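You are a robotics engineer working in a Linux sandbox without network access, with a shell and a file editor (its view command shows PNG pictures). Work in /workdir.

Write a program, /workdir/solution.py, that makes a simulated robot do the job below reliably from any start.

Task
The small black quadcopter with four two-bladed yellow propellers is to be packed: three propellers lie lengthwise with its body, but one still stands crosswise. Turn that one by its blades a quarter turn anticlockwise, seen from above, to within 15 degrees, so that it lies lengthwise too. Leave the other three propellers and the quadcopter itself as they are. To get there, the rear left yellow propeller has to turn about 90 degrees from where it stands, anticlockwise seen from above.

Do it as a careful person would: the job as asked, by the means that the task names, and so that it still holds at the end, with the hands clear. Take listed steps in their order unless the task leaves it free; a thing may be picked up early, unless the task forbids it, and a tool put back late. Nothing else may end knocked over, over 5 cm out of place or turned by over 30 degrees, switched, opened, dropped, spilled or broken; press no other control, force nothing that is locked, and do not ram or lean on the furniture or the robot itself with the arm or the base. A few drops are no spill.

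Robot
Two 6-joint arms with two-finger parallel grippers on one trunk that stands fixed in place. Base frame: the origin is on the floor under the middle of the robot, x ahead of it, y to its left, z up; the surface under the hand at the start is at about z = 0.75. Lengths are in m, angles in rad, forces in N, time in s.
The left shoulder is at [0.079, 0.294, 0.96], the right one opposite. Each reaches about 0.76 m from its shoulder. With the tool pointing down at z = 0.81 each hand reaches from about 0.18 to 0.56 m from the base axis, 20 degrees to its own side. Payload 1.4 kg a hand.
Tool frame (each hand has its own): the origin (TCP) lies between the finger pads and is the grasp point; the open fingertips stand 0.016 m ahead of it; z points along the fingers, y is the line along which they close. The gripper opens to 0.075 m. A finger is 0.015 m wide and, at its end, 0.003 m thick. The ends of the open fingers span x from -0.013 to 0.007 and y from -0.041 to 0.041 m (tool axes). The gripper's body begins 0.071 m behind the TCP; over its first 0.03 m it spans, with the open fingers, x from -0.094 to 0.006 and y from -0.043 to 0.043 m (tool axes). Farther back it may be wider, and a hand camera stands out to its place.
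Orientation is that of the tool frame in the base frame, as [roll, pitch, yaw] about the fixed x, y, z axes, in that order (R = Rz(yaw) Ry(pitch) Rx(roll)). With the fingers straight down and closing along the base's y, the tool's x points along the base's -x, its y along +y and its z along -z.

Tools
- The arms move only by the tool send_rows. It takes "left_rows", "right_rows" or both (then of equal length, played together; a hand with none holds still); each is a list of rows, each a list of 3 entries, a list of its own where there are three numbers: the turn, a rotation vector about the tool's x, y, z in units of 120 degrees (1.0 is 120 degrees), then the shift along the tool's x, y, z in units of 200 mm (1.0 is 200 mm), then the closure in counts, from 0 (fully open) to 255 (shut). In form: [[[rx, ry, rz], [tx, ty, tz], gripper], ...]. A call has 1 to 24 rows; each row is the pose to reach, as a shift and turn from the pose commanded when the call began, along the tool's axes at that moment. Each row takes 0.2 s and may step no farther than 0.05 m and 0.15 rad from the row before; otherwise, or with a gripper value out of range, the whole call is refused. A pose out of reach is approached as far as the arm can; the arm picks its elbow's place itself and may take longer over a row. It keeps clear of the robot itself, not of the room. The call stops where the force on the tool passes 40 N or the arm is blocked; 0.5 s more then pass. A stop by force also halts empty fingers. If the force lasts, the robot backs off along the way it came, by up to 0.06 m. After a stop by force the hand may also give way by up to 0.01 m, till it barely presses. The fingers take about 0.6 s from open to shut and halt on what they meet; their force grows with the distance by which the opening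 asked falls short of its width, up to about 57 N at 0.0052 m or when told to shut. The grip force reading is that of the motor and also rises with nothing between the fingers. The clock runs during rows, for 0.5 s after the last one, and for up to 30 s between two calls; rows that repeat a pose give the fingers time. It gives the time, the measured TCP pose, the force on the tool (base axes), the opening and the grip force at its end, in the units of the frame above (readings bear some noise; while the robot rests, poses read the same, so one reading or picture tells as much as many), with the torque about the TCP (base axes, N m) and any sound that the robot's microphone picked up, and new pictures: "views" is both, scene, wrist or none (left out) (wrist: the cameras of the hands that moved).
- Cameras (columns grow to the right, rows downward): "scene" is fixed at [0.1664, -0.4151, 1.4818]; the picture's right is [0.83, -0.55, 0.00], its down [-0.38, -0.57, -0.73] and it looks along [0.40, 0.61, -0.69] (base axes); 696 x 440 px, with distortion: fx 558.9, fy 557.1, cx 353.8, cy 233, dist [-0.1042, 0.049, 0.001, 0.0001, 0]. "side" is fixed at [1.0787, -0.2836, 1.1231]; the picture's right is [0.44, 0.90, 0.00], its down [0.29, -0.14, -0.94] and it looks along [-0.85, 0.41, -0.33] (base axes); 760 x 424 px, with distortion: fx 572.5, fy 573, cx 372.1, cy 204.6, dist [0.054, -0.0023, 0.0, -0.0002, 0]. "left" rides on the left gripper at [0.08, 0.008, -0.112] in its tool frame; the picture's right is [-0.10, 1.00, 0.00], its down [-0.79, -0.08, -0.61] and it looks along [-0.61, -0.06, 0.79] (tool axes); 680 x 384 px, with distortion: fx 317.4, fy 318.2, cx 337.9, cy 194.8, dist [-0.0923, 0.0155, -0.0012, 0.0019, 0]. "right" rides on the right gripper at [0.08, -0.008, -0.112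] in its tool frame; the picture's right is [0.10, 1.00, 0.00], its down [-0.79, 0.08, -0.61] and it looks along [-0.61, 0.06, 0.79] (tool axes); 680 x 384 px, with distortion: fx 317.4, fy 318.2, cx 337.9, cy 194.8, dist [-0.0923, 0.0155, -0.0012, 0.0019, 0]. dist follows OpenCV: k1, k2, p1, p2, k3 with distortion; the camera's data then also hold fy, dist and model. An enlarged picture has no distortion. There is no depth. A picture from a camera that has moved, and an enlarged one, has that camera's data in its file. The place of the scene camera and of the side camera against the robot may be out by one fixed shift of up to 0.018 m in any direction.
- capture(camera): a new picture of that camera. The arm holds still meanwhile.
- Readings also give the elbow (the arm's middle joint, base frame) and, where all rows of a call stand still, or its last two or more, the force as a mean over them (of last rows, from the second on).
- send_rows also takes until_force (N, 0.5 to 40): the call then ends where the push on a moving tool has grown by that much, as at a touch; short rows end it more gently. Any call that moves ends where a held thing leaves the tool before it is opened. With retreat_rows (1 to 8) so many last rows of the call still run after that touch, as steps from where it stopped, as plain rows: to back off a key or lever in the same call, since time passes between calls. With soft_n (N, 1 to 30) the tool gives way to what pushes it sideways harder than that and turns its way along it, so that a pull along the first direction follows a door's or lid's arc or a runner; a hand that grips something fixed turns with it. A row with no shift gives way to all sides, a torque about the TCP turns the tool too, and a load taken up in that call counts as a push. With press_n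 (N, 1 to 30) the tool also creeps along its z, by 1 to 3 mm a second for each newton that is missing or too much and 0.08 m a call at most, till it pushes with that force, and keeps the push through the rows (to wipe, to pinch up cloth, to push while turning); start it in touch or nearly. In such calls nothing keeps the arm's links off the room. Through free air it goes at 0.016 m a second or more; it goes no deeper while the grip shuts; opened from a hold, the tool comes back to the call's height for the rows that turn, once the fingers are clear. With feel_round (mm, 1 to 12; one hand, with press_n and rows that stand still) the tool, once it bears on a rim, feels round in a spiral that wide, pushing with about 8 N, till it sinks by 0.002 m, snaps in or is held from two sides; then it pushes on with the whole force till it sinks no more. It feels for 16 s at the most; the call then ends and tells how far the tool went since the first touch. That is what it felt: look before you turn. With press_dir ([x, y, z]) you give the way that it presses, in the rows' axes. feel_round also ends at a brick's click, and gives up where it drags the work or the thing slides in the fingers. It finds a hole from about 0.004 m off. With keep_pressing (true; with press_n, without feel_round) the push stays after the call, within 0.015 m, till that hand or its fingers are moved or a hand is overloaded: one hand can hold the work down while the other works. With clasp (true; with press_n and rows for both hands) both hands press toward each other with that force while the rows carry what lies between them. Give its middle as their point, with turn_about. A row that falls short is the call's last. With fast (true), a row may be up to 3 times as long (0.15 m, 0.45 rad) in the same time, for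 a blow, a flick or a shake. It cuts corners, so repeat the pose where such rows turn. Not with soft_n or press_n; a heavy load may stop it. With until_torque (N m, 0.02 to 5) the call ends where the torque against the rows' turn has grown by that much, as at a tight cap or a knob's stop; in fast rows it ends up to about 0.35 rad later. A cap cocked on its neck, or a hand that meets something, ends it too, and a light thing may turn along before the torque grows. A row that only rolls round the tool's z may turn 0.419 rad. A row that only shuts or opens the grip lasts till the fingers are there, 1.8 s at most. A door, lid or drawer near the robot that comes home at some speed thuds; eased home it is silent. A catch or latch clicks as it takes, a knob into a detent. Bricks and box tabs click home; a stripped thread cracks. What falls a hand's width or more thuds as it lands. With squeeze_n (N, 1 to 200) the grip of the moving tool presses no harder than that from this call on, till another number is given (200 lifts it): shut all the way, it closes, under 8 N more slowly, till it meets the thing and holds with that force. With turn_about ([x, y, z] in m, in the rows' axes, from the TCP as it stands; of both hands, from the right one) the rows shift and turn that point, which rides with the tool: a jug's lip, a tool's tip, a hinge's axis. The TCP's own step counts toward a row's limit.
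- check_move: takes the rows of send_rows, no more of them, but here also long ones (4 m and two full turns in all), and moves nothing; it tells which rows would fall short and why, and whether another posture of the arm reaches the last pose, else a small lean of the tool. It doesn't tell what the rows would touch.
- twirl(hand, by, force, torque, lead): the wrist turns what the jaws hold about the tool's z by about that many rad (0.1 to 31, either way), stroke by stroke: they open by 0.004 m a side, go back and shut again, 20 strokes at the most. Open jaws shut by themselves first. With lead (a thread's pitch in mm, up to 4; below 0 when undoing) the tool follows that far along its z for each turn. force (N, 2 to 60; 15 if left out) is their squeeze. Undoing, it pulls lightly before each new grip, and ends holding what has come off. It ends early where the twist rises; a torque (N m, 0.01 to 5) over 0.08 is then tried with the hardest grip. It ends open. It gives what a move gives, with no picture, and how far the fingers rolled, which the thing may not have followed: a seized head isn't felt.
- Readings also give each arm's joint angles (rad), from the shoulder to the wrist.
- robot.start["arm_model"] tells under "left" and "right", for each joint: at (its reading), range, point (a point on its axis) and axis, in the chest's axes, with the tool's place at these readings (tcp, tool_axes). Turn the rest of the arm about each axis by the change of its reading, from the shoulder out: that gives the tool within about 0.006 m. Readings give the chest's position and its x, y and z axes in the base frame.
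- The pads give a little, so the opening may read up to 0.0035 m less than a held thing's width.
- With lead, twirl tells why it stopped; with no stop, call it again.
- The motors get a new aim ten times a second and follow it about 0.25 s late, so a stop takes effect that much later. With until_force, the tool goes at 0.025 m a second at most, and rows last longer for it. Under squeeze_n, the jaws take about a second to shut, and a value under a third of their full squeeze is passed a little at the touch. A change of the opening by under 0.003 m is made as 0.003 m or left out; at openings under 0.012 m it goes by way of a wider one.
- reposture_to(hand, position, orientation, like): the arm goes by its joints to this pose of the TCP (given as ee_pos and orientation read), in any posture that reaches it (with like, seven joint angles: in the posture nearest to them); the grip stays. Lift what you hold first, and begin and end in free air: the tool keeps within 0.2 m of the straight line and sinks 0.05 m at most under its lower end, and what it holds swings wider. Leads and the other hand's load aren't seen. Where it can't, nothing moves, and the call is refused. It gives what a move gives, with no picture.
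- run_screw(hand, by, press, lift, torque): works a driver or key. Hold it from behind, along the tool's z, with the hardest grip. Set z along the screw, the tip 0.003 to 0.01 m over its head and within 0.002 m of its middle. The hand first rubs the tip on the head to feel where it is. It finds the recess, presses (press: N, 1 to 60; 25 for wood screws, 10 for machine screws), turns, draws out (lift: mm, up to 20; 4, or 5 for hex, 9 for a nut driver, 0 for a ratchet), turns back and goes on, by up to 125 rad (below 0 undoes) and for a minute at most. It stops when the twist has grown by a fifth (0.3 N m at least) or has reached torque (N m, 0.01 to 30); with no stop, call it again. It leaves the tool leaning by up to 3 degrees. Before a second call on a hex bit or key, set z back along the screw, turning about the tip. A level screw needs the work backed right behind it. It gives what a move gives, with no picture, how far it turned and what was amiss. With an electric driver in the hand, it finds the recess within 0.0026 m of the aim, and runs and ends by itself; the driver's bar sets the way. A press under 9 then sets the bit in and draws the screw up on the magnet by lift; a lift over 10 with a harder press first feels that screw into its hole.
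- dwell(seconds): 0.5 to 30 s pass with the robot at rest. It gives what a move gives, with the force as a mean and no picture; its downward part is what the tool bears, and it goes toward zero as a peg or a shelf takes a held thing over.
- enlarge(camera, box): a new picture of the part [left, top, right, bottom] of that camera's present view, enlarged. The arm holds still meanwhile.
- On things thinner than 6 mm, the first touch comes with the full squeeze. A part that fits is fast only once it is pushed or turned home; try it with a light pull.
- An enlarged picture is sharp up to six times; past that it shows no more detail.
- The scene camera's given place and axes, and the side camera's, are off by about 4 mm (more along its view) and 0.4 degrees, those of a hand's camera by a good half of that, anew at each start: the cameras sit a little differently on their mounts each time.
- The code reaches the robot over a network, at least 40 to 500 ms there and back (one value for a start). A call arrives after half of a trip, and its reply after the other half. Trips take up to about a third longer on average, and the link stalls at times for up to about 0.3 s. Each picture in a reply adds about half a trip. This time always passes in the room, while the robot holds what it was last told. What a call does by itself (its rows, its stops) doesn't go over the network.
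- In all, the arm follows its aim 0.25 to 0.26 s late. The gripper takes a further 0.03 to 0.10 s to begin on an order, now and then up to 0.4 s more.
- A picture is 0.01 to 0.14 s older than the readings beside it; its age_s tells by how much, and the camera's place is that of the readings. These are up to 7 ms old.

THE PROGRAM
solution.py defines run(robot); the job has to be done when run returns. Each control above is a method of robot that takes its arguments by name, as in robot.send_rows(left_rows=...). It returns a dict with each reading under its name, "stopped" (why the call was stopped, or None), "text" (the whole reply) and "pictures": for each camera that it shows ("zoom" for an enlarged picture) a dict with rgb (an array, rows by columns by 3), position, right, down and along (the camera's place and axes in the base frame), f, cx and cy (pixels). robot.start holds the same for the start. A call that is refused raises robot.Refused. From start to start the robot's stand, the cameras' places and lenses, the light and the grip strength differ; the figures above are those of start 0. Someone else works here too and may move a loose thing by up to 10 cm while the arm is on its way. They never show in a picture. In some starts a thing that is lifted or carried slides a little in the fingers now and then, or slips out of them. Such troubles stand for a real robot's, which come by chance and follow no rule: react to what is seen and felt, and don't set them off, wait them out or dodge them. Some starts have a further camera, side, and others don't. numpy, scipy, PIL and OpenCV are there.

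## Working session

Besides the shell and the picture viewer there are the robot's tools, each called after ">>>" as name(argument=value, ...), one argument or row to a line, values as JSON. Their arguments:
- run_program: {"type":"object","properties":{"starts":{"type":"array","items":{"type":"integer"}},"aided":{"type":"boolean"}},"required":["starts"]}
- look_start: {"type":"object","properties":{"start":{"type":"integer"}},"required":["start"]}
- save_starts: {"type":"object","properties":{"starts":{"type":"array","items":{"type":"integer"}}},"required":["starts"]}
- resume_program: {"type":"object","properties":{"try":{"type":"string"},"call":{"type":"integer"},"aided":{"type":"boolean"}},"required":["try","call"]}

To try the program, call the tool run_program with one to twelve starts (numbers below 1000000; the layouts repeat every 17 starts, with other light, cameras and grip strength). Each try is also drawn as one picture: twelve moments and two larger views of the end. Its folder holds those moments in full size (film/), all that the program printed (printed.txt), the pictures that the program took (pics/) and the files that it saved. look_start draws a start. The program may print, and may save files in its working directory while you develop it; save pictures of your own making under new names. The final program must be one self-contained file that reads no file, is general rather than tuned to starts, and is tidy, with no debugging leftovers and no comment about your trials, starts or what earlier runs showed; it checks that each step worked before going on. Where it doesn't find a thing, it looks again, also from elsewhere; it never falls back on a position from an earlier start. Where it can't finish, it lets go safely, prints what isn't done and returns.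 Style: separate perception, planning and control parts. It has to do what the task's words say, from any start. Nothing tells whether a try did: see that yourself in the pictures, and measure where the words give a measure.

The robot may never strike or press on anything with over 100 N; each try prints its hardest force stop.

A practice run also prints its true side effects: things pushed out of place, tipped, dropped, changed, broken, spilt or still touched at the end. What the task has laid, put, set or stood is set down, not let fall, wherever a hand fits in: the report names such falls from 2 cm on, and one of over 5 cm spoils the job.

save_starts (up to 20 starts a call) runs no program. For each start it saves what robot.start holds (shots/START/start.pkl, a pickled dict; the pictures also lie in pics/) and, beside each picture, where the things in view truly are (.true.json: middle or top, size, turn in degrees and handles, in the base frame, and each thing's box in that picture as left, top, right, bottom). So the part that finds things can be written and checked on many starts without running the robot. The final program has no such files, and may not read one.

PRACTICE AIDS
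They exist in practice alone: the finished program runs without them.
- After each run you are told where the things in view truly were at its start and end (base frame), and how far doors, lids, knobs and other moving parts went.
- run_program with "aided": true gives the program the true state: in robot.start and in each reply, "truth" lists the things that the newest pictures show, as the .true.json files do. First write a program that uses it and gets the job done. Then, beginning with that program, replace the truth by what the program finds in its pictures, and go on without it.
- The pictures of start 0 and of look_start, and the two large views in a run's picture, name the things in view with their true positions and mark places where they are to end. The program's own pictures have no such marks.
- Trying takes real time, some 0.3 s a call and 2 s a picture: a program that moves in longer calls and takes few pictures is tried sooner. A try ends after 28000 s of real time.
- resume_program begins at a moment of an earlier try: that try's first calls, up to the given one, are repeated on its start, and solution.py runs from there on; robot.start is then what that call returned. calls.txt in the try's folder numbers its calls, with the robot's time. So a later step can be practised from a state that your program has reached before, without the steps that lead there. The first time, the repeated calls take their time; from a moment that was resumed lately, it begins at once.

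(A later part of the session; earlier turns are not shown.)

>>> run_program(
  starts=[1000,1001,1002,1003,1004,1005,1006,1007,1008,1009,1010,1011],
)

```text
start 1000: the program ran to its end; ended at 100 s after 44 calls; force stops 0; side effects: none; picture: runs/017_start1000/film.png
truly, at the start (base frame, m): rear left yellow propeller middle [0.659, 0.007, 0.767], turned to 0.0 degrees (shut 0.0, open 360.0); sponge middle [0.255, -0.297, 0.766]; rear right yellow propeller middle [0.552, -0.084, 0.767], turned to 31.0 degrees (shut 0.0, open 360.0); front right yellow propeller middle [0.629, -0.157, 0.767], turned to 357.0 degrees (shut 0.0, open 360.0); small quadcopter middle [0.632, -0.065, 0.78], turned 135.0 degrees; cleaning dish middle [0.148, -0.403, 0.763], turned 135.0 degrees; front right bare motor middle [0.515, -0.421, 0.771], turned to -0.0 degrees (shut 0.0, open 360.0)
truly, at the end (base frame, m): rear left yellow propeller middle [0.658, 0.007, 0.767], turned to 86.9 degrees (shut 0.0, open 360.0); sponge middle [0.255, -0.297, 0.766]; front right bare motor middle [0.515, -0.421, 0.771], turned to -0.0 degrees (shut 0.0, open 360.0); cleaning dish middle [0.148, -0.403, 0.763], turned 135.0 degrees; front left bare motor middle [0.439, -0.57, 0.771], turned to 0.0 degrees (shut 0.0, open 360.0); rear right yellow propeller middle [0.552, -0.084, 0.767], turned to 31.0 degrees (shut 0.0, open 360.0); bare quadcopter middle [0.55, -0.533, 0.78], turned 153.0 degrees; front right yellow propeller middle [0.629, -0.157, 0.767], turned to 357.0 degrees (shut 0.0, open 360.0); second head strap link middle [0.682, -0.354, 0.762], turned to -0.0 degrees (shut -60.0, open 60.0); third head strap link middle [0.693, -0.325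, 0.762], turned to -0.0 degrees (shut -60.0, open 60.0); first head strap link middle [0.689, -0.384, 0.762], turned to -0.0 degrees (shut -60.0, open 60.0); rear right bare motor middle [0.648, -0.489, 0.771], turned to -0.0 degrees (shut 0.0, open 360.0); spiral cable wrap middle [0.712, -0.361, 0.756], turned 67.0 degrees; small quadcopter middle [0.632, -0.065, 0.78], turned 135.0 degrees; fourth head strap link middle [0.727, -0.321, 0.762], turned to -0.0 degrees (shut -60.0, open 60.0); fifth head strap link middle [0.757, -0.342, 0.762], turned to -0.0 degrees (shut -60.0, open 60.0)
truly, parts that move: rear left yellow propeller turns from 0 (shut) to 360 (open) degrees: 0 at the start, 0 to 86.9 on the way, 86.9 at the end; rear right yellow propeller turns from 0 (shut) to 360 (open) degrees: 31 at the start, 31 to 31 on the way, 31 at the end; front right yellow propeller turns from 0 (shut) to 360 (open) degrees: 357 at the start, 357 to 357 on the way, 357 at the end; front right bare motor turns from 0 (shut) to 360 (open) degrees: -0 at the start, -0 to -0 on the way, -0 at the end; front left bare motor turns from 0 (shut) to 360 (open) degrees: 0 at the start, 0 to 0 on the way, 0 at the end; second head strap link turns from -60 (shut) to 60 (open) degrees: -0 at the start, -0 to -0 on the way, -0 at the end; third head strap link turns from -60 (shut) to 60 (open) degrees: -0 at the start, -0 to -0 on the way, -0 at the end; first head strap link turns from -60 (shut) to 60 (open) degrees: -0 at the start, -0 to -0 on the way, -0 at the end
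The rear left propeller lies lengthwise; it has turned by 88 degrees.

start 1001: the program ran to its end; ended at 99 s after 41 calls; force stops 0; side effects: none; picture: runs/017_start1001/film.png
truly, at the start (base frame, m): rear left yellow propeller middle [0.659, 0.007, 0.767], turned to 0.0 degrees (shut 0.0, open 360.0); sponge middle [0.255, -0.297, 0.766]; rear right yellow propeller middle [0.552, -0.084, 0.767], turned to 31.0 degrees (shut 0.0, open 360.0); cleaning dish middle [0.148, -0.403, 0.763], turned 135.0 degrees; front right yellow propeller middle [0.629, -0.157, 0.767], turned to 357.0 degrees (shut 0.0, open 360.0); small quadcopter middle [0.632, -0.065, 0.78], turned 135.0 degrees; front right bare motor middle [0.515, -0.421, 0.771], turned to -0.0 degrees (shut 0.0, open 360.0)
truly, at the end (base frame, m): rear left yellow propeller middle [0.658, 0.008, 0.767], turned to 88.4 degrees (shut 0.0, open 360.0); sponge middle [0.255, -0.297, 0.766]; front right bare motor middle [0.515, -0.421, 0.771], turned to -0.0 degrees (shut 0.0, open 360.0); cleaning dish middle [0.148, -0.403, 0.763], turned 135.0 degrees; front left bare motor middle [0.439, -0.57, 0.771], turned to 0.0 degrees (shut 0.0, open 360.0); rear right yellow propeller middle [0.552, -0.084, 0.767], turned to 31.0 degrees (shut 0.0, open 360.0); bare quadcopter middle [0.55, -0.533, 0.78], turned 153.0 degrees; front right yellow propeller middle [0.629, -0.157, 0.767], turned to 357.0 degrees (shut 0.0, open 360.0); second head strap link middle [0.682, -0.354, 0.762], turned to -0.0 degrees (shut -60.0, open 60.0); third head strap link middle [0.693, -0.325, 0.762], turned to -0.0 degrees (shut -60.0, open 60.0); rear right bare motor middle [0.648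, -0.489, 0.771], turned to -0.0 degrees (shut 0.0, open 360.0); first head strap link middle [0.689, -0.384, 0.762], turned to -0.0 degrees (shut -60.0, open 60.0); small quadcopter middle [0.632, -0.065, 0.78], turned 135.0 degrees; spiral cable wrap middle [0.712, -0.361, 0.756], turned 67.0 degrees; fourth head strap link middle [0.727, -0.321, 0.762], turned to -0.0 degrees (shut -60.0, open 60.0); toothbrush middle [0.0, -0.467, 0.758], turned -130.0 degrees
truly, parts that move: rear left yellow propeller turns from 0 (shut) to 360 (open) degrees: 0 at the start, 0 to 88.4 on the way, 88.4 at the end; rear right yellow propeller turns from 0 (shut) to 360 (open) degrees: 31 at the start, 31 to 31 on the way, 31 at the end; front right yellow propeller turns from 0 (shut) to 360 (open) degrees: 357 at the start, 357 to 357 on the way, 357 at the end; front right bare motor turns from 0 (shut) to 360 (open) degrees: -0 at the start, -0 to -0 on the way, -0 at the end; front left bare motor turns from 0 (shut) to 360 (open) degrees: 0 at the start, 0 to 0 on the way, 0 at the end; second head strap link turns from -60 (shut) to 60 (open) degrees: -0 at the start, -0 to -0 on the way, -0 at the end; third head strap link turns from -60 (shut) to 60 (open) degrees: -0 at the start, -0 to -0 on the way, -0 at the end; rear right bare motor turns from 0 (shut) to 360 (open) degrees: -0 at the start, -0 to -0 on the way, -0 at the end
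The rear left propeller lies lengthwise; it has turned by 89 degrees.

start 1002: the program ran to its end; ended at 96 s after 45 calls; force stops 0; side effects: none; picture: runs/017_start1002/film.png
truly, at the start (base frame, m): rear left yellow propeller middle [0.659, 0.007, 0.767], turned to 0.0 degrees (shut 0.0, open 360.0); sponge middle [0.255, -0.297, 0.766]; rear right yellow propeller middle [0.552, -0.084, 0.767], turned to 31.0 degrees (shut 0.0, open 360.0); front right yellow propeller middle [0.629, -0.157, 0.767], turned to 357.0 degrees (shut 0.0, open 360.0); front right bare motor middle [0.515, -0.421, 0.771], turned to -0.0 degrees (shut 0.0, open 360.0); cleaning dish middle [0.148, -0.403, 0.763], turned 135.0 degrees; small quadcopter middle [0.632, -0.065, 0.78], turned 135.0 degrees; third head strap link middle [0.693, -0.325, 0.762], turned to -0.0 degrees (shut -60.0, open 60.0); second head strap link middle [0.682, -0.354, 0.762], turned to -0.0 degrees (shut -60.0, open 60.0); front left bare motor middle [0.439, -0.57, 0.771], turned to 0.0 degrees (shut 0.0, open 360.0); bare quadcopter middle [0.55, -0.533, 0.78], turned 153.0 degrees; first head strap link middle [0.689, -0.384, 0.762], turned to -0.0 degrees (shut -60.0, open 60.0)
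truly, at the end (base frame, m): rear left yellow propeller middle [0.658, 0.008, 0.767], turned to 88.9 degrees (shut 0.0, open 360.0); sponge middle [0.255, -0.297, 0.766]; front right bare motor middle [0.515, -0.421, 0.771], turned to -0.0 degrees (shut 0.0, open 360.0); cleaning dish middle [0.148, -0.403, 0.763], turned 135.0 degrees; front left bare motor middle [0.439, -0.57, 0.771], turned to 0.0 degrees (shut 0.0, open 360.0); rear right yellow propeller middle [0.552, -0.084, 0.767], turned to 31.0 degrees (shut 0.0, open 360.0); bare quadcopter middle [0.55, -0.533, 0.78], turned 153.0 degrees; front right yellow propeller middle [0.629, -0.157, 0.767], turned to 357.0 degrees (shut 0.0, open 360.0); second head strap link middle [0.682, -0.354, 0.762], turned to -0.0 degrees (shut -60.0, open 60.0); third head strap link middle [0.693, -0.325, 0.762], turned to -0.0 degrees (shut -60.0, open 60.0); first head strap link middle [0.689, -0.384, 0.762], turned to -0.0 degrees (shut -60.0, open 60.0); rear right bare motor middle [0.648, -0.489, 0.771], turned to -0.0 degrees (shut 0.0, open 360.0); spiral cable wrap middle [0.712, -0.361, 0.756], turned 67.0 degrees; small quadcopter middle [0.632, -0.065, 0.78], turned 135.0 degrees; fourth head strap link middle [0.727, -0.321, 0.762], turned to -0.0 degrees (shut -60.0, open 60.0); pliers middle [0.066, -0.532, 0.758], turned -145.0 degrees
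truly, parts that move: rear left yellow propeller turns from 0 (shut) to 360 (open) degrees: 0 at the start, 0 to 88.9 on the way, 88.9 at the end; rear right yellow propeller turns from 0 (shut) to 360 (open) degrees: 31 at the start, 31 to 31 on the way, 31 at the end; front right yellow propeller turns from 0 (shut) to 360 (open) degrees: 357 at the start, 357 to 357 on the way, 357 at the end; front right bare motor turns from 0 (shut) to 360 (open) degrees: -0 at the start, -0 to -0 on the way, -0 at the end; third head strap link turns from -60 (shut) to 60 (open) degrees: -0 at the start, -0 to -0 on the way, -0 at the end; second head strap link turns from -60 (shut) to 60 (open) degrees: -0 at the start, -0 to -0 on the way, -0 at the end; front left bare motor turns from 0 (shut) to 360 (open) degrees: 0 at the start, 0 to 0 on the way, 0 at the end; first head strap link turns from -60 (shut) to 60 (open) degrees: -0 at the start, -0 to -0 on the way, -0 at the end
The rear left propeller lies lengthwise; it has turned by 89 degrees.

start 1003: the program ran to its end; ended at 106 s after 43 calls; force stops 0; side effects: none; picture: runs/017_start1003/film.png
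truly, at the start (base frame, m): rear left yellow propeller middle [0.694, 0.043, 0.767], turned to 0.0 degrees (shut 0.0, open 360.0); sponge middle [0.29, -0.262, 0.766]; cleaning dish middle [0.184, -0.368, 0.763], turned 135.0 degrees; rear right yellow propeller middle [0.587, -0.048, 0.767], turned to 31.0 degrees (shut 0.0, open 360.0); front right bare motor middle [0.55, -0.386, 0.771], turned to -0.0 degrees (shut 0.0, open 360.0); front right yellow propeller middle [0.664, -0.122, 0.767], turned to 357.0 degrees (shut 0.0, open 360.0)
truly, at the end (base frame, m): rear left yellow propeller middle [0.693, 0.043, 0.767], turned to 86.5 degrees (shut 0.0, open 360.0); sponge middle [0.29, -0.262, 0.766]; cleaning dish middle [0.184, -0.368, 0.763], turned 135.0 degrees; front right bare motor middle [0.55, -0.386, 0.771], turned to -0.0 degrees (shut 0.0, open 360.0); front left bare motor middle [0.475, -0.534, 0.771], turned to 0.0 degrees (shut 0.0, open 360.0); bare quadcopter middle [0.585, -0.497, 0.78], turned 153.0 degrees; pliers middle [0.101, -0.496, 0.758], turned -145.0 degrees; rear right yellow propeller middle [0.587, -0.048, 0.767], turned to 31.0 degrees (shut 0.0, open 360.0); front right yellow propeller middle [0.664, -0.122, 0.767], turned to 357.0 degrees (shut 0.0, open 360.0); rear right bare motor middle [0.684, -0.454, 0.771], turned to -0.0 degrees (shut 0.0, open 360.0); second head strap link middle [0.717, -0.319, 0.762], turned to -0.0 degrees (shut -60.0, open 60.0); first head strap link middle [0.725, -0.348, 0.762], turned to -0.0 degrees (shut -60.0, open 60.0); third head strap link middle [0.729, -0.289, 0.762], turned to -0.0 degrees (shut -60.0, open 60.0)
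truly, parts that move: rear left yellow propeller turns from 0 (shut) to 360 (open) degrees: 0 at the start, 0 to 86.5 on the way, 86.5 at the end; rear right yellow propeller turns from 0 (shut) to 360 (open) degrees: 31 at the start, 31 to 31 on the way, 31 at the end; front right bare motor turns from 0 (shut) to 360 (open) degrees: -0 at the start, -0 to -0 on the way, -0 at the end; front right yellow propeller turns from 0 (shut) to 360 (open) degrees: 357 at the start, 357 to 357 on the way, 357 at the end; front left bare motor turns from 0 (shut) to 360 (open) degrees: 0 at the start, 0 to 0 on the way, 0 at the end; rear right bare motor turns from 0 (shut) to 360 (open) degrees: -0 at the start, -0 to -0 on the way, -0 at the end; second head strap link turns from -60 (shut) to 60 (open) degrees: -0 at the start, -0 to -0 on the way, -0 at the end; first head strap link turns from -60 (shut) to 60 (open) degrees: -0 at the start, -0 to -0 on the way, -0 at the end
The rear left propeller lies lengthwise; it has turned by 87 degrees.

start 1004: the program ran to its end; ended at 110 s after 44 calls; force stops 0; side effects: none; picture: runs/017_start1004/film.png
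truly, at the start (base frame, m): rear left yellow propeller middle [0.623, 0.043, 0.767], turned to 0.0 degrees (shut 0.0, open 360.0); sponge middle [0.219, -0.262, 0.766]; rear right yellow propeller middle [0.516, -0.048, 0.767], turned to 31.0 degrees (shut 0.0, open 360.0); cleaning dish middle [0.113, -0.368, 0.763], turned 135.0 degrees; front right yellow propeller middle [0.593, -0.122, 0.767], turned to 357.0 degrees (shut 0.0, open 360.0); small quadcopter middle [0.597, -0.03, 0.78], turned 135.0 degrees; front right bare motor middle [0.479, -0.386, 0.771], turned to -0.0 degrees (shut 0.0, open 360.0)
truly, at the end (base frame, m): rear left yellow propeller middle [0.622, 0.043, 0.767], turned to 89.2 degrees (shut 0.0, open 360.0); front right bare motor middle [0.479, -0.386, 0.771], turned to -0.0 degrees (shut 0.0, open 360.0); sponge middle [0.219, -0.262, 0.766]; front left bare motor middle [0.404, -0.534, 0.771], turned to 0.0 degrees (shut 0.0, open 360.0); bare quadcopter middle [0.515, -0.497, 0.78], turned 153.0 degrees; cleaning dish middle [0.113, -0.368, 0.763], turned 135.0 degrees; second head strap link middle [0.646, -0.319, 0.762], turned to -0.0 degrees (shut -60.0, open 60.0); rear right bare motor middle [0.613, -0.454, 0.771], turned to -0.0 degrees (shut 0.0, open 360.0); front right yellow propeller middle [0.593, -0.122, 0.767], turned to 357.0 degrees (shut 0.0, open 360.0); rear right yellow propeller middle [0.516, -0.048, 0.767], turned to 31.0 degrees (shut 0.0, open 360.0); first head strap link middle [0.654, -0.348, 0.762], turned to -0.0 degrees (shut -60.0, open 60.0); third head strap link middle [0.658, -0.289, 0.762], turned to -0.0 degrees (shut -60.0, open 60.0); spiral cable wrap middle [0.677, -0.325, 0.756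], turned 67.0 degrees; fourth head strap link middle [0.691, -0.286, 0.762], turned to -0.0 degrees (shut -60.0, open 60.0); rear left bare motor middle [0.538, -0.602, 0.771], turned to 0.0 degrees (shut 0.0, open 360.0); small quadcopter middle [0.597, -0.03, 0.78], turned 135.0 degrees
truly, parts that move: rear left yellow propeller turns from 0 (shut) to 360 (open) degrees: 0 at the start, 0 to 89.2 on the way, 89.2 at the end; rear right yellow propeller turns from 0 (shut) to 360 (open) degrees: 31 at the start, 31 to 31 on the way, 31 at the end; front right yellow propeller turns from 0 (shut) to 360 (open) degrees: 357 at the start, 357 to 357 on the way, 357 at the end; front right bare motor turns from 0 (shut) to 360 (open) degrees: -0 at the start, -0 to -0 on the way, -0 at the end; front left bare motor turns from 0 (shut) to 360 (open) degrees: 0 at the start, 0 to 0 on the way, 0 at the end; second head strap link turns from -60 (shut) to 60 (open) degrees: -0 at the start, -0 to -0 on the way, -0 at the end; rear right bare motor turns from 0 (shut) to 360 (open) degrees: -0 at the start, -0 to -0 on the way, -0 at the end; first head strap link turns from -60 (shut) to 60 (open) degrees: -0 at the start, -0 to -0 on the way, -0 at the end
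The rear left propeller lies lengthwise; it has turned by 90 degrees.

start 1005: the program ran to its end; ended at 115 s after 44 calls; force stops 0; side effects: none; picture: runs/017_start1005/film.png
truly, at the start (base frame, m): rear left yellow propeller middle [0.659, 0.007, 0.767], turned to 0.0 degrees (shut 0.0, open 360.0); sponge middle [0.255, -0.297, 0.766]; rear right yellow propeller middle [0.552, -0.084, 0.767], turned to 31.0 degrees (shut 0.0, open 360.0); front right yellow propeller middle [0.629, -0.157, 0.767], turned to 357.0 degrees (shut 0.0, open 360.0); cleaning dish middle [0.148, -0.403, 0.763], turned 135.0 degrees; small quadcopter middle [0.632, -0.065, 0.78], turned 135.0 degrees; front right bare motor middle [0.515, -0.421, 0.771], turned to -0.0 degrees (shut 0.0, open 360.0)
truly, at the end (base frame, m): rear left yellow propeller middle [0.658, 0.008, 0.767], turned to 90.1 degrees (shut 0.0, open 360.0); sponge middle [0.255, -0.297, 0.766]; front right bare motor middle [0.515, -0.421, 0.771], turned to -0.0 degrees (shut 0.0, open 360.0); cleaning dish middle [0.148, -0.403, 0.763], turned 135.0 degrees; front left bare motor middle [0.439, -0.57, 0.771], turned to 0.0 degrees (shut 0.0, open 360.0); rear right yellow propeller middle [0.552, -0.084, 0.767], turned to 31.0 degrees (shut 0.0, open 360.0); bare quadcopter middle [0.55, -0.533, 0.78], turned 153.0 degrees; front right yellow propeller middle [0.629, -0.157, 0.767], turned to 357.0 degrees (shut 0.0, open 360.0); second head strap link middle [0.682, -0.354, 0.762], turned to -0.0 degrees (shut -60.0, open 60.0); third head strap link middle [0.693, -0.325, 0.762], turned to -0.0 degrees (shut -60.0, open 60.0); first head strap link middle [0.689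, -0.384, 0.762], turned to -0.0 degrees (shut -60.0, open 60.0); rear right bare motor middle [0.648, -0.489, 0.771], turned to -0.0 degrees (shut 0.0, open 360.0); spiral cable wrap middle [0.712, -0.361, 0.756], turned 67.0 degrees; small quadcopter middle [0.632, -0.065, 0.78], turned 135.0 degrees; fourth head strap link middle [0.727, -0.321, 0.762], turned to -0.0 degrees (shut -60.0, open 60.0); pliers middle [0.066, -0.532, 0.758], turned -145.0 degrees
truly, parts that move: rear left yellow propeller turns from 0 (shut) to 360 (open) degrees: 0 at the start, 0 to 90.1 on the way, 90.1 at the end; rear right yellow propeller turns from 0 (shut) to 360 (open) degrees: 31 at the start, 31 to 31 on the way, 31 at the end; front right yellow propeller turns from 0 (shut) to 360 (open) degrees: 357 at the start, 357 to 357 on the way, 357 at the end; front right bare motor turns from 0 (shut) to 360 (open) degrees: -0 at the start, -0 to -0 on the way, -0 at the end; front left bare motor turns from 0 (shut) to 360 (open) degrees: 0 at the start, 0 to 0 on the way, 0 at the end; second head strap link turns from -60 (shut) to 60 (open) degrees: -0 at the start, -0 to -0 on the way, -0 at the end; third head strap link turns from -60 (shut) to 60 (open) degrees: -0 at the start, -0 to -0 on the way, -0 at the end; first head strap link turns from -60 (shut) to 60 (open) degrees: -0 at the start, -0 to -0 on the way, -0 at the end
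The rear left propeller lies lengthwise; it has turned by 91 degrees.

start 1006: the program ran to its end; ended at 113 s after 45 calls; force stops 0; side effects: none; picture: runs/017_start1006/film.png
truly, at the start (base frame, m): rear left yellow propeller middle [0.694, 0.043, 0.767], turned to 0.0 degrees (shut 0.0, open 360.0); sponge middle [0.29, -0.262, 0.766]; rear right yellow propeller middle [0.587, -0.048, 0.767], turned to 31.0 degrees (shut 0.0, open 360.0); cleaning dish middle [0.184, -0.368, 0.763], turned 135.0 degrees; front right yellow propeller middle [0.664, -0.122, 0.767], turned to 357.0 degrees (shut 0.0, open 360.0); front right bare motor middle [0.55, -0.386, 0.771], turned to -0.0 degrees (shut 0.0, open 360.0); small quadcopter middle [0.668, -0.03, 0.78], turned 135.0 degrees
truly, at the end (base frame, m): rear left yellow propeller middle [0.693, 0.043, 0.767], turned to 89.1 degrees (shut 0.0, open 360.0); sponge middle [0.29, -0.262, 0.766]; front right bare motor middle [0.55, -0.386, 0.771], turned to -0.0 degrees (shut 0.0, open 360.0); cleaning dish middle [0.184, -0.368, 0.763], turned 135.0 degrees; front left bare motor middle [0.475, -0.534, 0.771], turned to 0.0 degrees (shut 0.0, open 360.0); bare quadcopter middle [0.585, -0.497, 0.78], turned 153.0 degrees; rear right yellow propeller middle [0.587, -0.048, 0.767], turned to 31.0 degrees (shut 0.0, open 360.0); front right yellow propeller middle [0.664, -0.122, 0.767], turned to 357.0 degrees (shut 0.0, open 360.0); rear right bare motor middle [0.684, -0.454, 0.771], turned to -0.0 degrees (shut 0.0, open 360.0); second head strap link middle [0.717, -0.319, 0.762], turned to -0.0 degrees (shut -60.0, open 60.0); pliers middle [0.101, -0.496, 0.758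], turned -145.0 degrees; first head strap link middle [0.725, -0.348, 0.762], turned to -0.0 degrees (shut -60.0, open 60.0); third head strap link middle [0.729, -0.289, 0.762], turned to -0.0 degrees (shut -60.0, open 60.0); spiral cable wrap middle [0.747, -0.325, 0.756], turned 67.0 degrees; rear left bare motor middle [0.608, -0.602, 0.771], turned to 0.0 degrees (shut 0.0, open 360.0); fourth head strap link middle [0.762, -0.286, 0.762], turned to -0.0 degrees (shut -60.0, open 60.0)
truly, parts that move: rear left yellow propeller turns from 0 (shut) to 360 (open) degrees: 0 at the start, 0 to 89.1 on the way, 89.1 at the end; rear right yellow propeller turns from 0 (shut) to 360 (open) degrees: 31 at the start, 31 to 31 on the way, 31 at the end; front right yellow propeller turns from 0 (shut) to 360 (open) degrees: 357 at the start, 357 to 357 on the way, 357 at the end; front right bare motor turns from 0 (shut) to 360 (open) degrees: -0 at the start, -0 to -0 on the way, -0 at the end; front left bare motor turns from 0 (shut) to 360 (open) degrees: 0 at the start, 0 to 0 on the way, 0 at the end; rear right bare motor turns from 0 (shut) to 360 (open) degrees: -0 at the start, -0 to -0 on the way, -0 at the end; second head strap link turns from -60 (shut) to 60 (open) degrees: -0 at the start, -0 to -0 on the way, -0 at the end; first head strap link turns from -60 (shut) to 60 (open) degrees: -0 at the start, -0 to -0 on the way, -0 at the end
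The rear left propeller lies lengthwise; it has turned by 89 degrees.

start 1007: the program ran to its end; ended at 90 s after 44 calls; force stops 0; side effects: none; picture: runs/017_start1007/film.png
truly, at the start (base frame, m): rear left yellow propeller middle [0.623, 0.043, 0.767], turned to 0.0 degrees (shut 0.0, open 360.0); sponge middle [0.219, -0.262, 0.766]; rear right yellow propeller middle [0.516, -0.048, 0.767], turned to 31.0 degrees (shut 0.0, open 360.0); cleaning dish middle [0.113, -0.368, 0.763], turned 135.0 degrees; front right yellow propeller middle [0.593, -0.122, 0.767], turned to 357.0 degrees (shut 0.0, open 360.0); small quadcopter middle [0.597, -0.03, 0.78], turned 135.0 degrees; front right bare motor middle [0.479, -0.386, 0.771], turned to -0.0 degrees (shut 0.0, open 360.0)
truly, at the end (base frame, m): rear left yellow propeller middle [0.622, 0.043, 0.767], turned to 89.5 degrees (shut 0.0, open 360.0); front right bare motor middle [0.479, -0.386, 0.771], turned to -0.0 degrees (shut 0.0, open 360.0); sponge middle [0.219, -0.262, 0.766]; front left bare motor middle [0.404, -0.534, 0.771], turned to 0.0 degrees (shut 0.0, open 360.0); bare quadcopter middle [0.515, -0.497, 0.78], turned 153.0 degrees; cleaning dish middle [0.113, -0.368, 0.763], turned 135.0 degrees; second head strap link middle [0.646, -0.319, 0.762], turned to -0.0 degrees (shut -60.0, open 60.0); rear right bare motor middle [0.613, -0.454, 0.771], turned to -0.0 degrees (shut 0.0, open 360.0); front right yellow propeller middle [0.593, -0.122, 0.767], turned to 357.0 degrees (shut 0.0, open 360.0); rear right yellow propeller middle [0.516, -0.048, 0.767], turned to 31.0 degrees (shut 0.0, open 360.0); first head strap link middle [0.654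, -0.348, 0.762], turned to -0.0 degrees (shut -60.0, open 60.0); third head strap link middle [0.658, -0.289, 0.762], turned to -0.0 degrees (shut -60.0, open 60.0); spiral cable wrap middle [0.677, -0.325, 0.756], turned 67.0 degrees; fourth head strap link middle [0.691, -0.286, 0.762], turned to -0.0 degrees (shut -60.0, open 60.0); rear left bare motor middle [0.537, -0.602, 0.771], turned to 0.0 degrees (shut 0.0, open 360.0); small quadcopter middle [0.597, -0.03, 0.78], turned 135.0 degrees
truly, parts that move: rear left yellow propeller turns from 0 (shut) to 360 (open) degrees: 0 at the start, 0 to 89.5 on the way, 89.5 at the end; rear right yellow propeller turns from 0 (shut) to 360 (open) degrees: 31 at the start, 31 to 31 on the way, 31 at the end; front right yellow propeller turns from 0 (shut) to 360 (open) degrees: 357 at the start, 357 to 357 on the way, 357 at the end; front right bare motor turns from 0 (shut) to 360 (open) degrees: -0 at the start, -0 to -0 on the way, -0 at the end; front left bare motor turns from 0 (shut) to 360 (open) degrees: 0 at the start, 0 to 0 on the way, 0 at the end; second head strap link turns from -60 (shut) to 60 (open) degrees: -0 at the start, -0 to -0 on the way, -0 at the end; rear right bare motor turns from 0 (shut) to 360 (open) degrees: -0 at the start, -0 to -0 on the way, -0 at the end; first head strap link turns from -60 (shut) to 60 (open) degrees: -0 at the start, -0 to -0 on the way, -0 at the end
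The rear left propeller lies lengthwise; it has turned by 89 degrees.

start 1008: the program ran to its end; ended at 105 s after 43 calls; force stops 0; side effects: none; picture: runs/017_start1008/film.png
truly, at the start (base frame, m): rear left yellow propeller middle [0.659, 0.007, 0.767], turned to 0.0 degrees (shut 0.0, open 360.0); sponge middle [0.255, -0.297, 0.766]; rear right yellow propeller middle [0.552, -0.084, 0.767], turned to 31.0 degrees (shut 0.0, open 360.0); cleaning dish middle [0.148, -0.403, 0.763], turned 135.0 degrees; small quadcopter middle [0.632, -0.065, 0.78], turned 135.0 degrees; front right yellow propeller middle [0.629, -0.157, 0.767], turned to 357.0 degrees (shut 0.0, open 360.0)
truly, at the end (base frame, m): rear left yellow propeller middle [0.658, 0.008, 0.767], turned to 89.3 degrees (shut 0.0, open 360.0); sponge middle [0.255, -0.297, 0.766]; front right bare motor middle [0.515, -0.421, 0.771], turned to -0.0 degrees (shut 0.0, open 360.0); cleaning dish middle [0.148, -0.403, 0.763], turned 135.0 degrees; front left bare motor middle [0.439, -0.57, 0.771], turned to 0.0 degrees (shut 0.0, open 360.0); rear right yellow propeller middle [0.552, -0.084, 0.767], turned to 31.0 degrees (shut 0.0, open 360.0); bare quadcopter middle [0.55, -0.533, 0.78], turned 153.0 degrees; front right yellow propeller middle [0.629, -0.157, 0.767], turned to 357.0 degrees (shut 0.0, open 360.0); second head strap link middle [0.682, -0.354, 0.762], turned to -0.0 degrees (shut -60.0, open 60.0); third head strap link middle [0.693, -0.325, 0.762], turned to -0.0 degrees (shut -60.0, open 60.0); rear right bare motor middle [0.648, -0.489, 0.771], turned to -0.0 degrees (shut 0.0, open 360.0); first head strap link middle [0.689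, -0.384, 0.762], turned to -0.0 degrees (shut -60.0, open 60.0); toothbrush middle [0.0, -0.467, 0.758], turned -130.0 degrees; small quadcopter middle [0.632, -0.065, 0.78], turned 135.0 degrees
truly, parts that move: rear left yellow propeller turns from 0 (shut) to 360 (open) degrees: 0 at the start, 0 to 89.3 on the way, 89.3 at the end; rear right yellow propeller turns from 0 (shut) to 360 (open) degrees: 31 at the start, 31 to 31 on the way, 31 at the end; front right yellow propeller turns from 0 (shut) to 360 (open) degrees: 357 at the start, 357 to 357 on the way, 357 at the end; front right bare motor turns from 0 (shut) to 360 (open) degrees: -0 at the start, -0 to -0 on the way, -0 at the end; front left bare motor turns from 0 (shut) to 360 (open) degrees: 0 at the start, 0 to 0 on the way, 0 at the end; second head strap link turns from -60 (shut) to 60 (open) degrees: -0 at the start, -0 to -0 on the way, -0 at the end; third head strap link turns from -60 (shut) to 60 (open) degrees: -0 at the start, -0 to -0 on the way, -0 at the end; rear right bare motor turns from 0 (shut) to 360 (open) degrees: -0 at the start, -0 to -0 on the way, -0 at the end
The rear left propeller lies lengthwise; it has turned by 89 degrees.

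start 1009: the program ran to its end; ended at 105 s after 42 calls; force stops 0; side effects: none; picture: runs/017_start1009/film.png
truly, at the start (base frame, m): rear left yellow propeller middle [0.694, 0.043, 0.767], turned to 0.0 degrees (shut 0.0, open 360.0); sponge middle [0.29, -0.262, 0.766]; cleaning dish middle [0.184, -0.368, 0.763], turned 135.0 degrees; rear right yellow propeller middle [0.587, -0.048, 0.767], turned to 31.0 degrees (shut 0.0, open 360.0)
truly, at the end (base frame, m): rear left yellow propeller middle [0.693, 0.043, 0.767], turned to 91.1 degrees (shut 0.0, open 360.0); sponge middle [0.29, -0.262, 0.766]; cleaning dish middle [0.184, -0.368, 0.763], turned 135.0 degrees; front right bare motor middle [0.55, -0.386, 0.771], turned to -0.0 degrees (shut 0.0, open 360.0); front left bare motor middle [0.475, -0.534, 0.771], turned to 0.0 degrees (shut 0.0, open 360.0); pliers middle [0.101, -0.496, 0.758], turned -145.0 degrees; bare quadcopter middle [0.585, -0.497, 0.78], turned 153.0 degrees; rear right yellow propeller middle [0.587, -0.049, 0.767], turned to 31.0 degrees (shut 0.0, open 360.0); front right yellow propeller middle [0.664, -0.122, 0.767], turned to 357.0 degrees (shut 0.0, open 360.0); rear right bare motor middle [0.684, -0.454, 0.771], turned to -0.0 degrees (shut 0.0, open 360.0); second head strap link middle [0.717, -0.319, 0.762], turned to -0.0 degrees (shut -60.0, open 60.0)
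truly, parts that move: rear left yellow propeller turns from 0 (shut) to 360 (open) degrees: 0 at the start, -0.2 to 91.1 on the way, 91.1 at the end; rear right yellow propeller turns from 0 (shut) to 360 (open) degrees: 31 at the start, 31 to 31 on the way, 31 at the end; front right bare motor turns from 0 (shut) to 360 (open) degrees: -0 at the start, -0 to -0 on the way, -0 at the end; front left bare motor turns from 0 (shut) to 360 (open) degrees: 0 at the start, 0 to 0 on the way, 0 at the end; front right yellow propeller turns from 0 (shut) to 360 (open) degrees: 357 at the start, 357 to 357 on the way, 357 at the end; rear right bare motor turns from 0 (shut) to 360 (open) degrees: -0 at the start, -0 to -0 on the way, -0 at the end; second head strap link turns from -60 (shut) to 60 (open) degrees: -0 at the start, -0 to -0 on the way, -0 at the end; front left yellow propeller turns from 0 (shut) to 360 (open) degrees: 335 at the start, 335 to 335 on the way, 335 at the end
The rear left propeller lies lengthwise; it has turned by 92 degrees.

start 1010: the program ran to its end; ended at 97 s after 44 calls; force stops 0; side effects: none; picture: runs/017_start1010/film.png
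truly, at the start (base frame, m): rear left yellow propeller middle [0.623, 0.043, 0.767], turned to 0.0 degrees (shut 0.0, open 360.0); sponge middle [0.219, -0.262, 0.766]; rear right yellow propeller middle [0.516, -0.048, 0.767], turned to 31.0 degrees (shut 0.0, open 360.0); cleaning dish middle [0.113, -0.368, 0.763], turned 135.0 degrees; front right yellow propeller middle [0.593, -0.122, 0.767], turned to 357.0 degrees (shut 0.0, open 360.0); small quadcopter middle [0.597, -0.03, 0.78], turned 135.0 degrees; front right bare motor middle [0.479, -0.386, 0.771], turned to -0.0 degrees (shut 0.0, open 360.0)
truly, at the end (base frame, m): rear left yellow propeller middle [0.622, 0.043, 0.767], turned to 89.4 degrees (shut 0.0, open 360.0); sponge middle [0.219, -0.262, 0.766]; front right bare motor middle [0.479, -0.386, 0.771], turned to -0.0 degrees (shut 0.0, open 360.0); front left bare motor middle [0.404, -0.534, 0.771], turned to 0.0 degrees (shut 0.0, open 360.0); bare quadcopter middle [0.515, -0.497, 0.78], turned 153.0 degrees; cleaning dish middle [0.113, -0.368, 0.763], turned 135.0 degrees; second head strap link middle [0.646, -0.319, 0.762], turned to -0.0 degrees (shut -60.0, open 60.0); rear right bare motor middle [0.613, -0.454, 0.771], turned to -0.0 degrees (shut 0.0, open 360.0); front right yellow propeller middle [0.593, -0.122, 0.767], turned to 357.0 degrees (shut 0.0, open 360.0); rear right yellow propeller middle [0.516, -0.048, 0.767], turned to 31.0 degrees (shut 0.0, open 360.0); first head strap link middle [0.654, -0.348, 0.762], turned to -0.0 degrees (shut -60.0, open 60.0); third head strap link middle [0.658, -0.289, 0.762], turned to -0.0 degrees (shut -60.0, open 60.0); spiral cable wrap middle [0.677, -0.325, 0.756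], turned 67.0 degrees; fourth head strap link middle [0.691, -0.286, 0.762], turned to -0.0 degrees (shut -60.0, open 60.0); rear left bare motor middle [0.538, -0.602, 0.771], turned to 0.0 degrees (shut 0.0, open 360.0); small quadcopter middle [0.597, -0.03, 0.78], turned 135.0 degrees
truly, parts that move: rear left yellow propeller turns from 0 (shut) to 360 (open) degrees: 0 at the start, 0 to 89.4 on the way, 89.4 at the end; rear right yellow propeller turns from 0 (shut) to 360 (open) degrees: 31 at the start, 31 to 31 on the way, 31 at the end; front right yellow propeller turns from 0 (shut) to 360 (open) degrees: 357 at the start, 357 to 357 on the way, 357 at the end; front right bare motor turns from 0 (shut) to 360 (open) degrees: -0 at the start, -0 to -0 on the way, -0 at the end; front left bare motor turns from 0 (shut) to 360 (open) degrees: 0 at the start, 0 to 0 on the way, 0 at the end; second head strap link turns from -60 (shut) to 60 (open) degrees: -0 at the start, -0 to -0 on the way, -0 at the end; rear right bare motor turns from 0 (shut) to 360 (open) degrees: -0 at the start, -0 to -0 on the way, -0 at the end; first head strap link turns from -60 (shut) to 60 (open) degrees: -0 at the start, -0 to -0 on the way, -0 at the end
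The rear left propeller lies lengthwise; it has turned by 90 degrees.

start 1011: the program ran to its end; ended at 105 s after 42 calls; force stops 0; side effects: none; picture: runs/017_start1011/film.png
truly, at the start (base frame, m): rear left yellow propeller middle [0.659, 0.007, 0.767], turned to 0.0 degrees (shut 0.0, open 360.0); sponge middle [0.255, -0.297, 0.766]; rear right yellow propeller middle [0.552, -0.084, 0.767], turned to 31.0 degrees (shut 0.0, open 360.0); front right yellow propeller middle [0.629, -0.157, 0.767], turned to 357.0 degrees (shut 0.0, open 360.0); small quadcopter middle [0.632, -0.065, 0.78], turned 135.0 degrees; cleaning dish middle [0.148, -0.403, 0.763], turned 135.0 degrees; front right bare motor middle [0.515, -0.421, 0.771], turned to -0.0 degrees (shut 0.0, open 360.0)
truly, at the end (base frame, m): rear left yellow propeller middle [0.658, 0.008, 0.767], turned to 88.0 degrees (shut 0.0, open 360.0); sponge middle [0.255, -0.297, 0.766]; front right bare motor middle [0.515, -0.421, 0.771], turned to -0.0 degrees (shut 0.0, open 360.0); cleaning dish middle [0.148, -0.403, 0.763], turned 135.0 degrees; front left bare motor middle [0.439, -0.57, 0.771], turned to 0.0 degrees (shut 0.0, open 360.0); rear right yellow propeller middle [0.552, -0.084, 0.767], turned to 31.0 degrees (shut 0.0, open 360.0); bare quadcopter middle [0.55, -0.533, 0.78], turned 153.0 degrees; front right yellow propeller middle [0.629, -0.157, 0.767], turned to 357.0 degrees (shut 0.0, open 360.0); second head strap link middle [0.682, -0.354, 0.762], turned to -0.0 degrees (shut -60.0, open 60.0); third head strap link middle [0.693, -0.325, 0.762], turned to -0.0 degrees (shut -60.0, open 60.0); first head strap link middle [0.689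, -0.384, 0.762], turned to -0.0 degrees (shut -60.0, open 60.0); rear right bare motor middle [0.648, -0.489, 0.771], turned to -0.0 degrees (shut 0.0, open 360.0); spiral cable wrap middle [0.712, -0.361, 0.756], turned 67.0 degrees; small quadcopter middle [0.632, -0.065, 0.78], turned 135.0 degrees; fourth head strap link middle [0.727, -0.321, 0.762], turned to -0.0 degrees (shut -60.0, open 60.0); pliers middle [0.066, -0.532, 0.758], turned -145.0 degrees
truly, parts that move: rear left yellow propeller turns from 0 (shut) to 360 (open) degrees: 0 at the start, 0 to 88 on the way, 88 at the end; rear right yellow propeller turns from 0 (shut) to 360 (open) degrees: 31 at the start, 31 to 31 on the way, 31 at the end; front right yellow propeller turns from 0 (shut) to 360 (open) degrees: 357 at the start, 357 to 357 on the way, 357 at the end; front right bare motor turns from 0 (shut) to 360 (open) degrees: -0 at the start, -0 to -0 on the way, -0 at the end; front left bare motor turns from 0 (shut) to 360 (open) degrees: 0 at the start, 0 to 0 on the way, 0 at the end; second head strap link turns from -60 (shut) to 60 (open) degrees: -0 at the start, -0 to -0 on the way, -0 at the end; third head strap link turns from -60 (shut) to 60 (open) degrees: -0 at the start, -0 to -0 on the way, -0 at the end; first head strap link turns from -60 (shut) to 60 (open) degrees: -0 at the start, -0 to -0 on the way, -0 at the end
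The rear left propeller lies lengthwise; it has turned by 89 degrees.
```

View /workdir/runs/017_start1009/film.png

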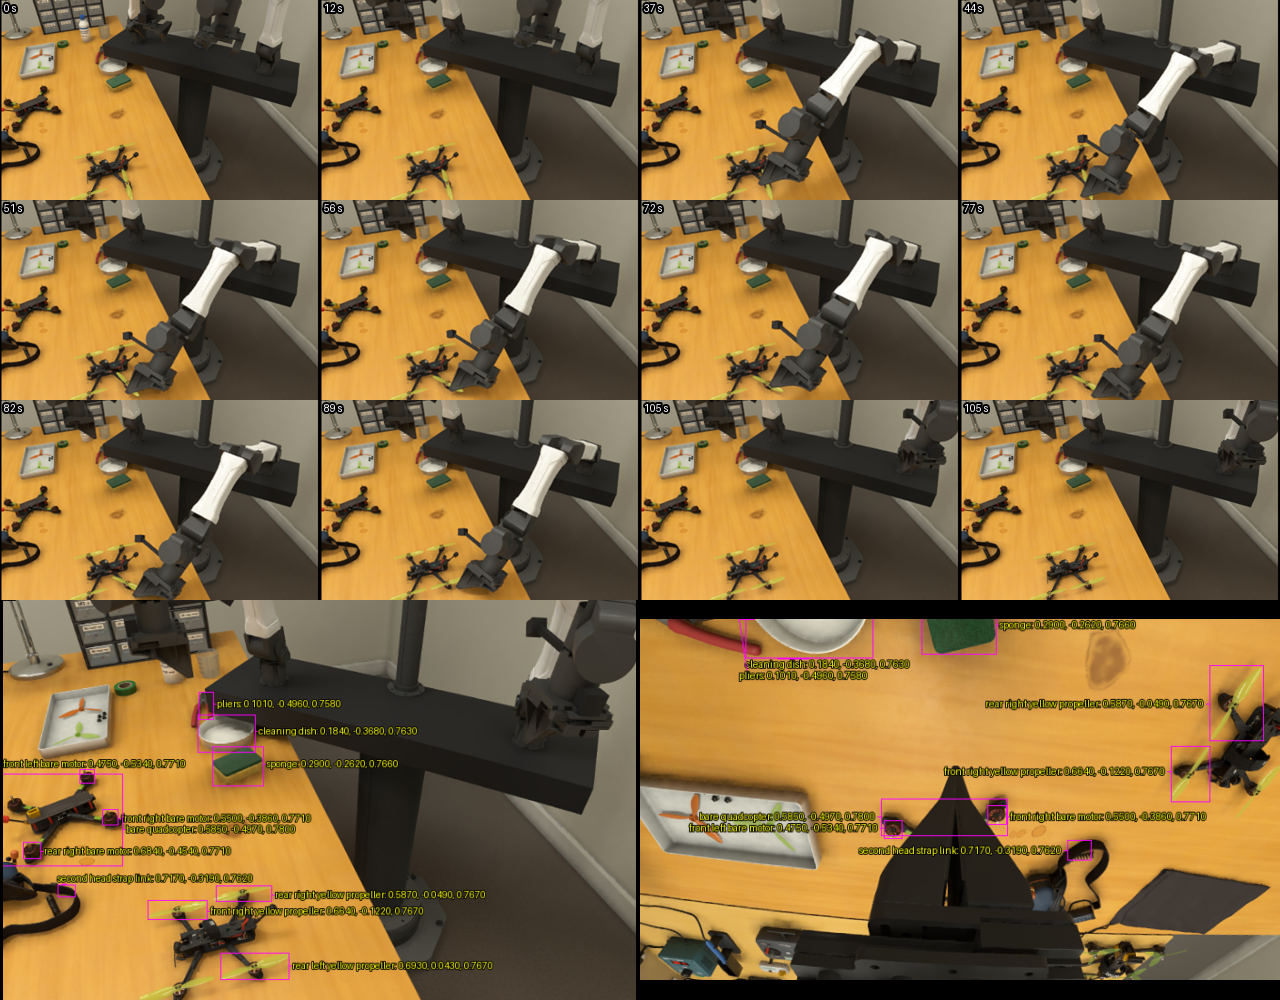

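```bash
cd /workdir; cp solution.py /tmp/solution_017.py; cat runs/017_*/printed.txt | sort | uniq -c
```

```text
      1 The rear left propeller lies lengthwise; it has turned by 87 degrees.
      1 The rear left propeller lies lengthwise; it has turned by 88 degrees.
      6 The rear left propeller lies lengthwise; it has turned by 89 degrees.
      2 The rear left propeller lies lengthwise; it has turned by 90 degrees.
      1 The rear left propeller lies lengthwise; it has turned by 91 degrees.
      1 The rear left propeller lies lengthwise; it has turned by 92 degrees.
```

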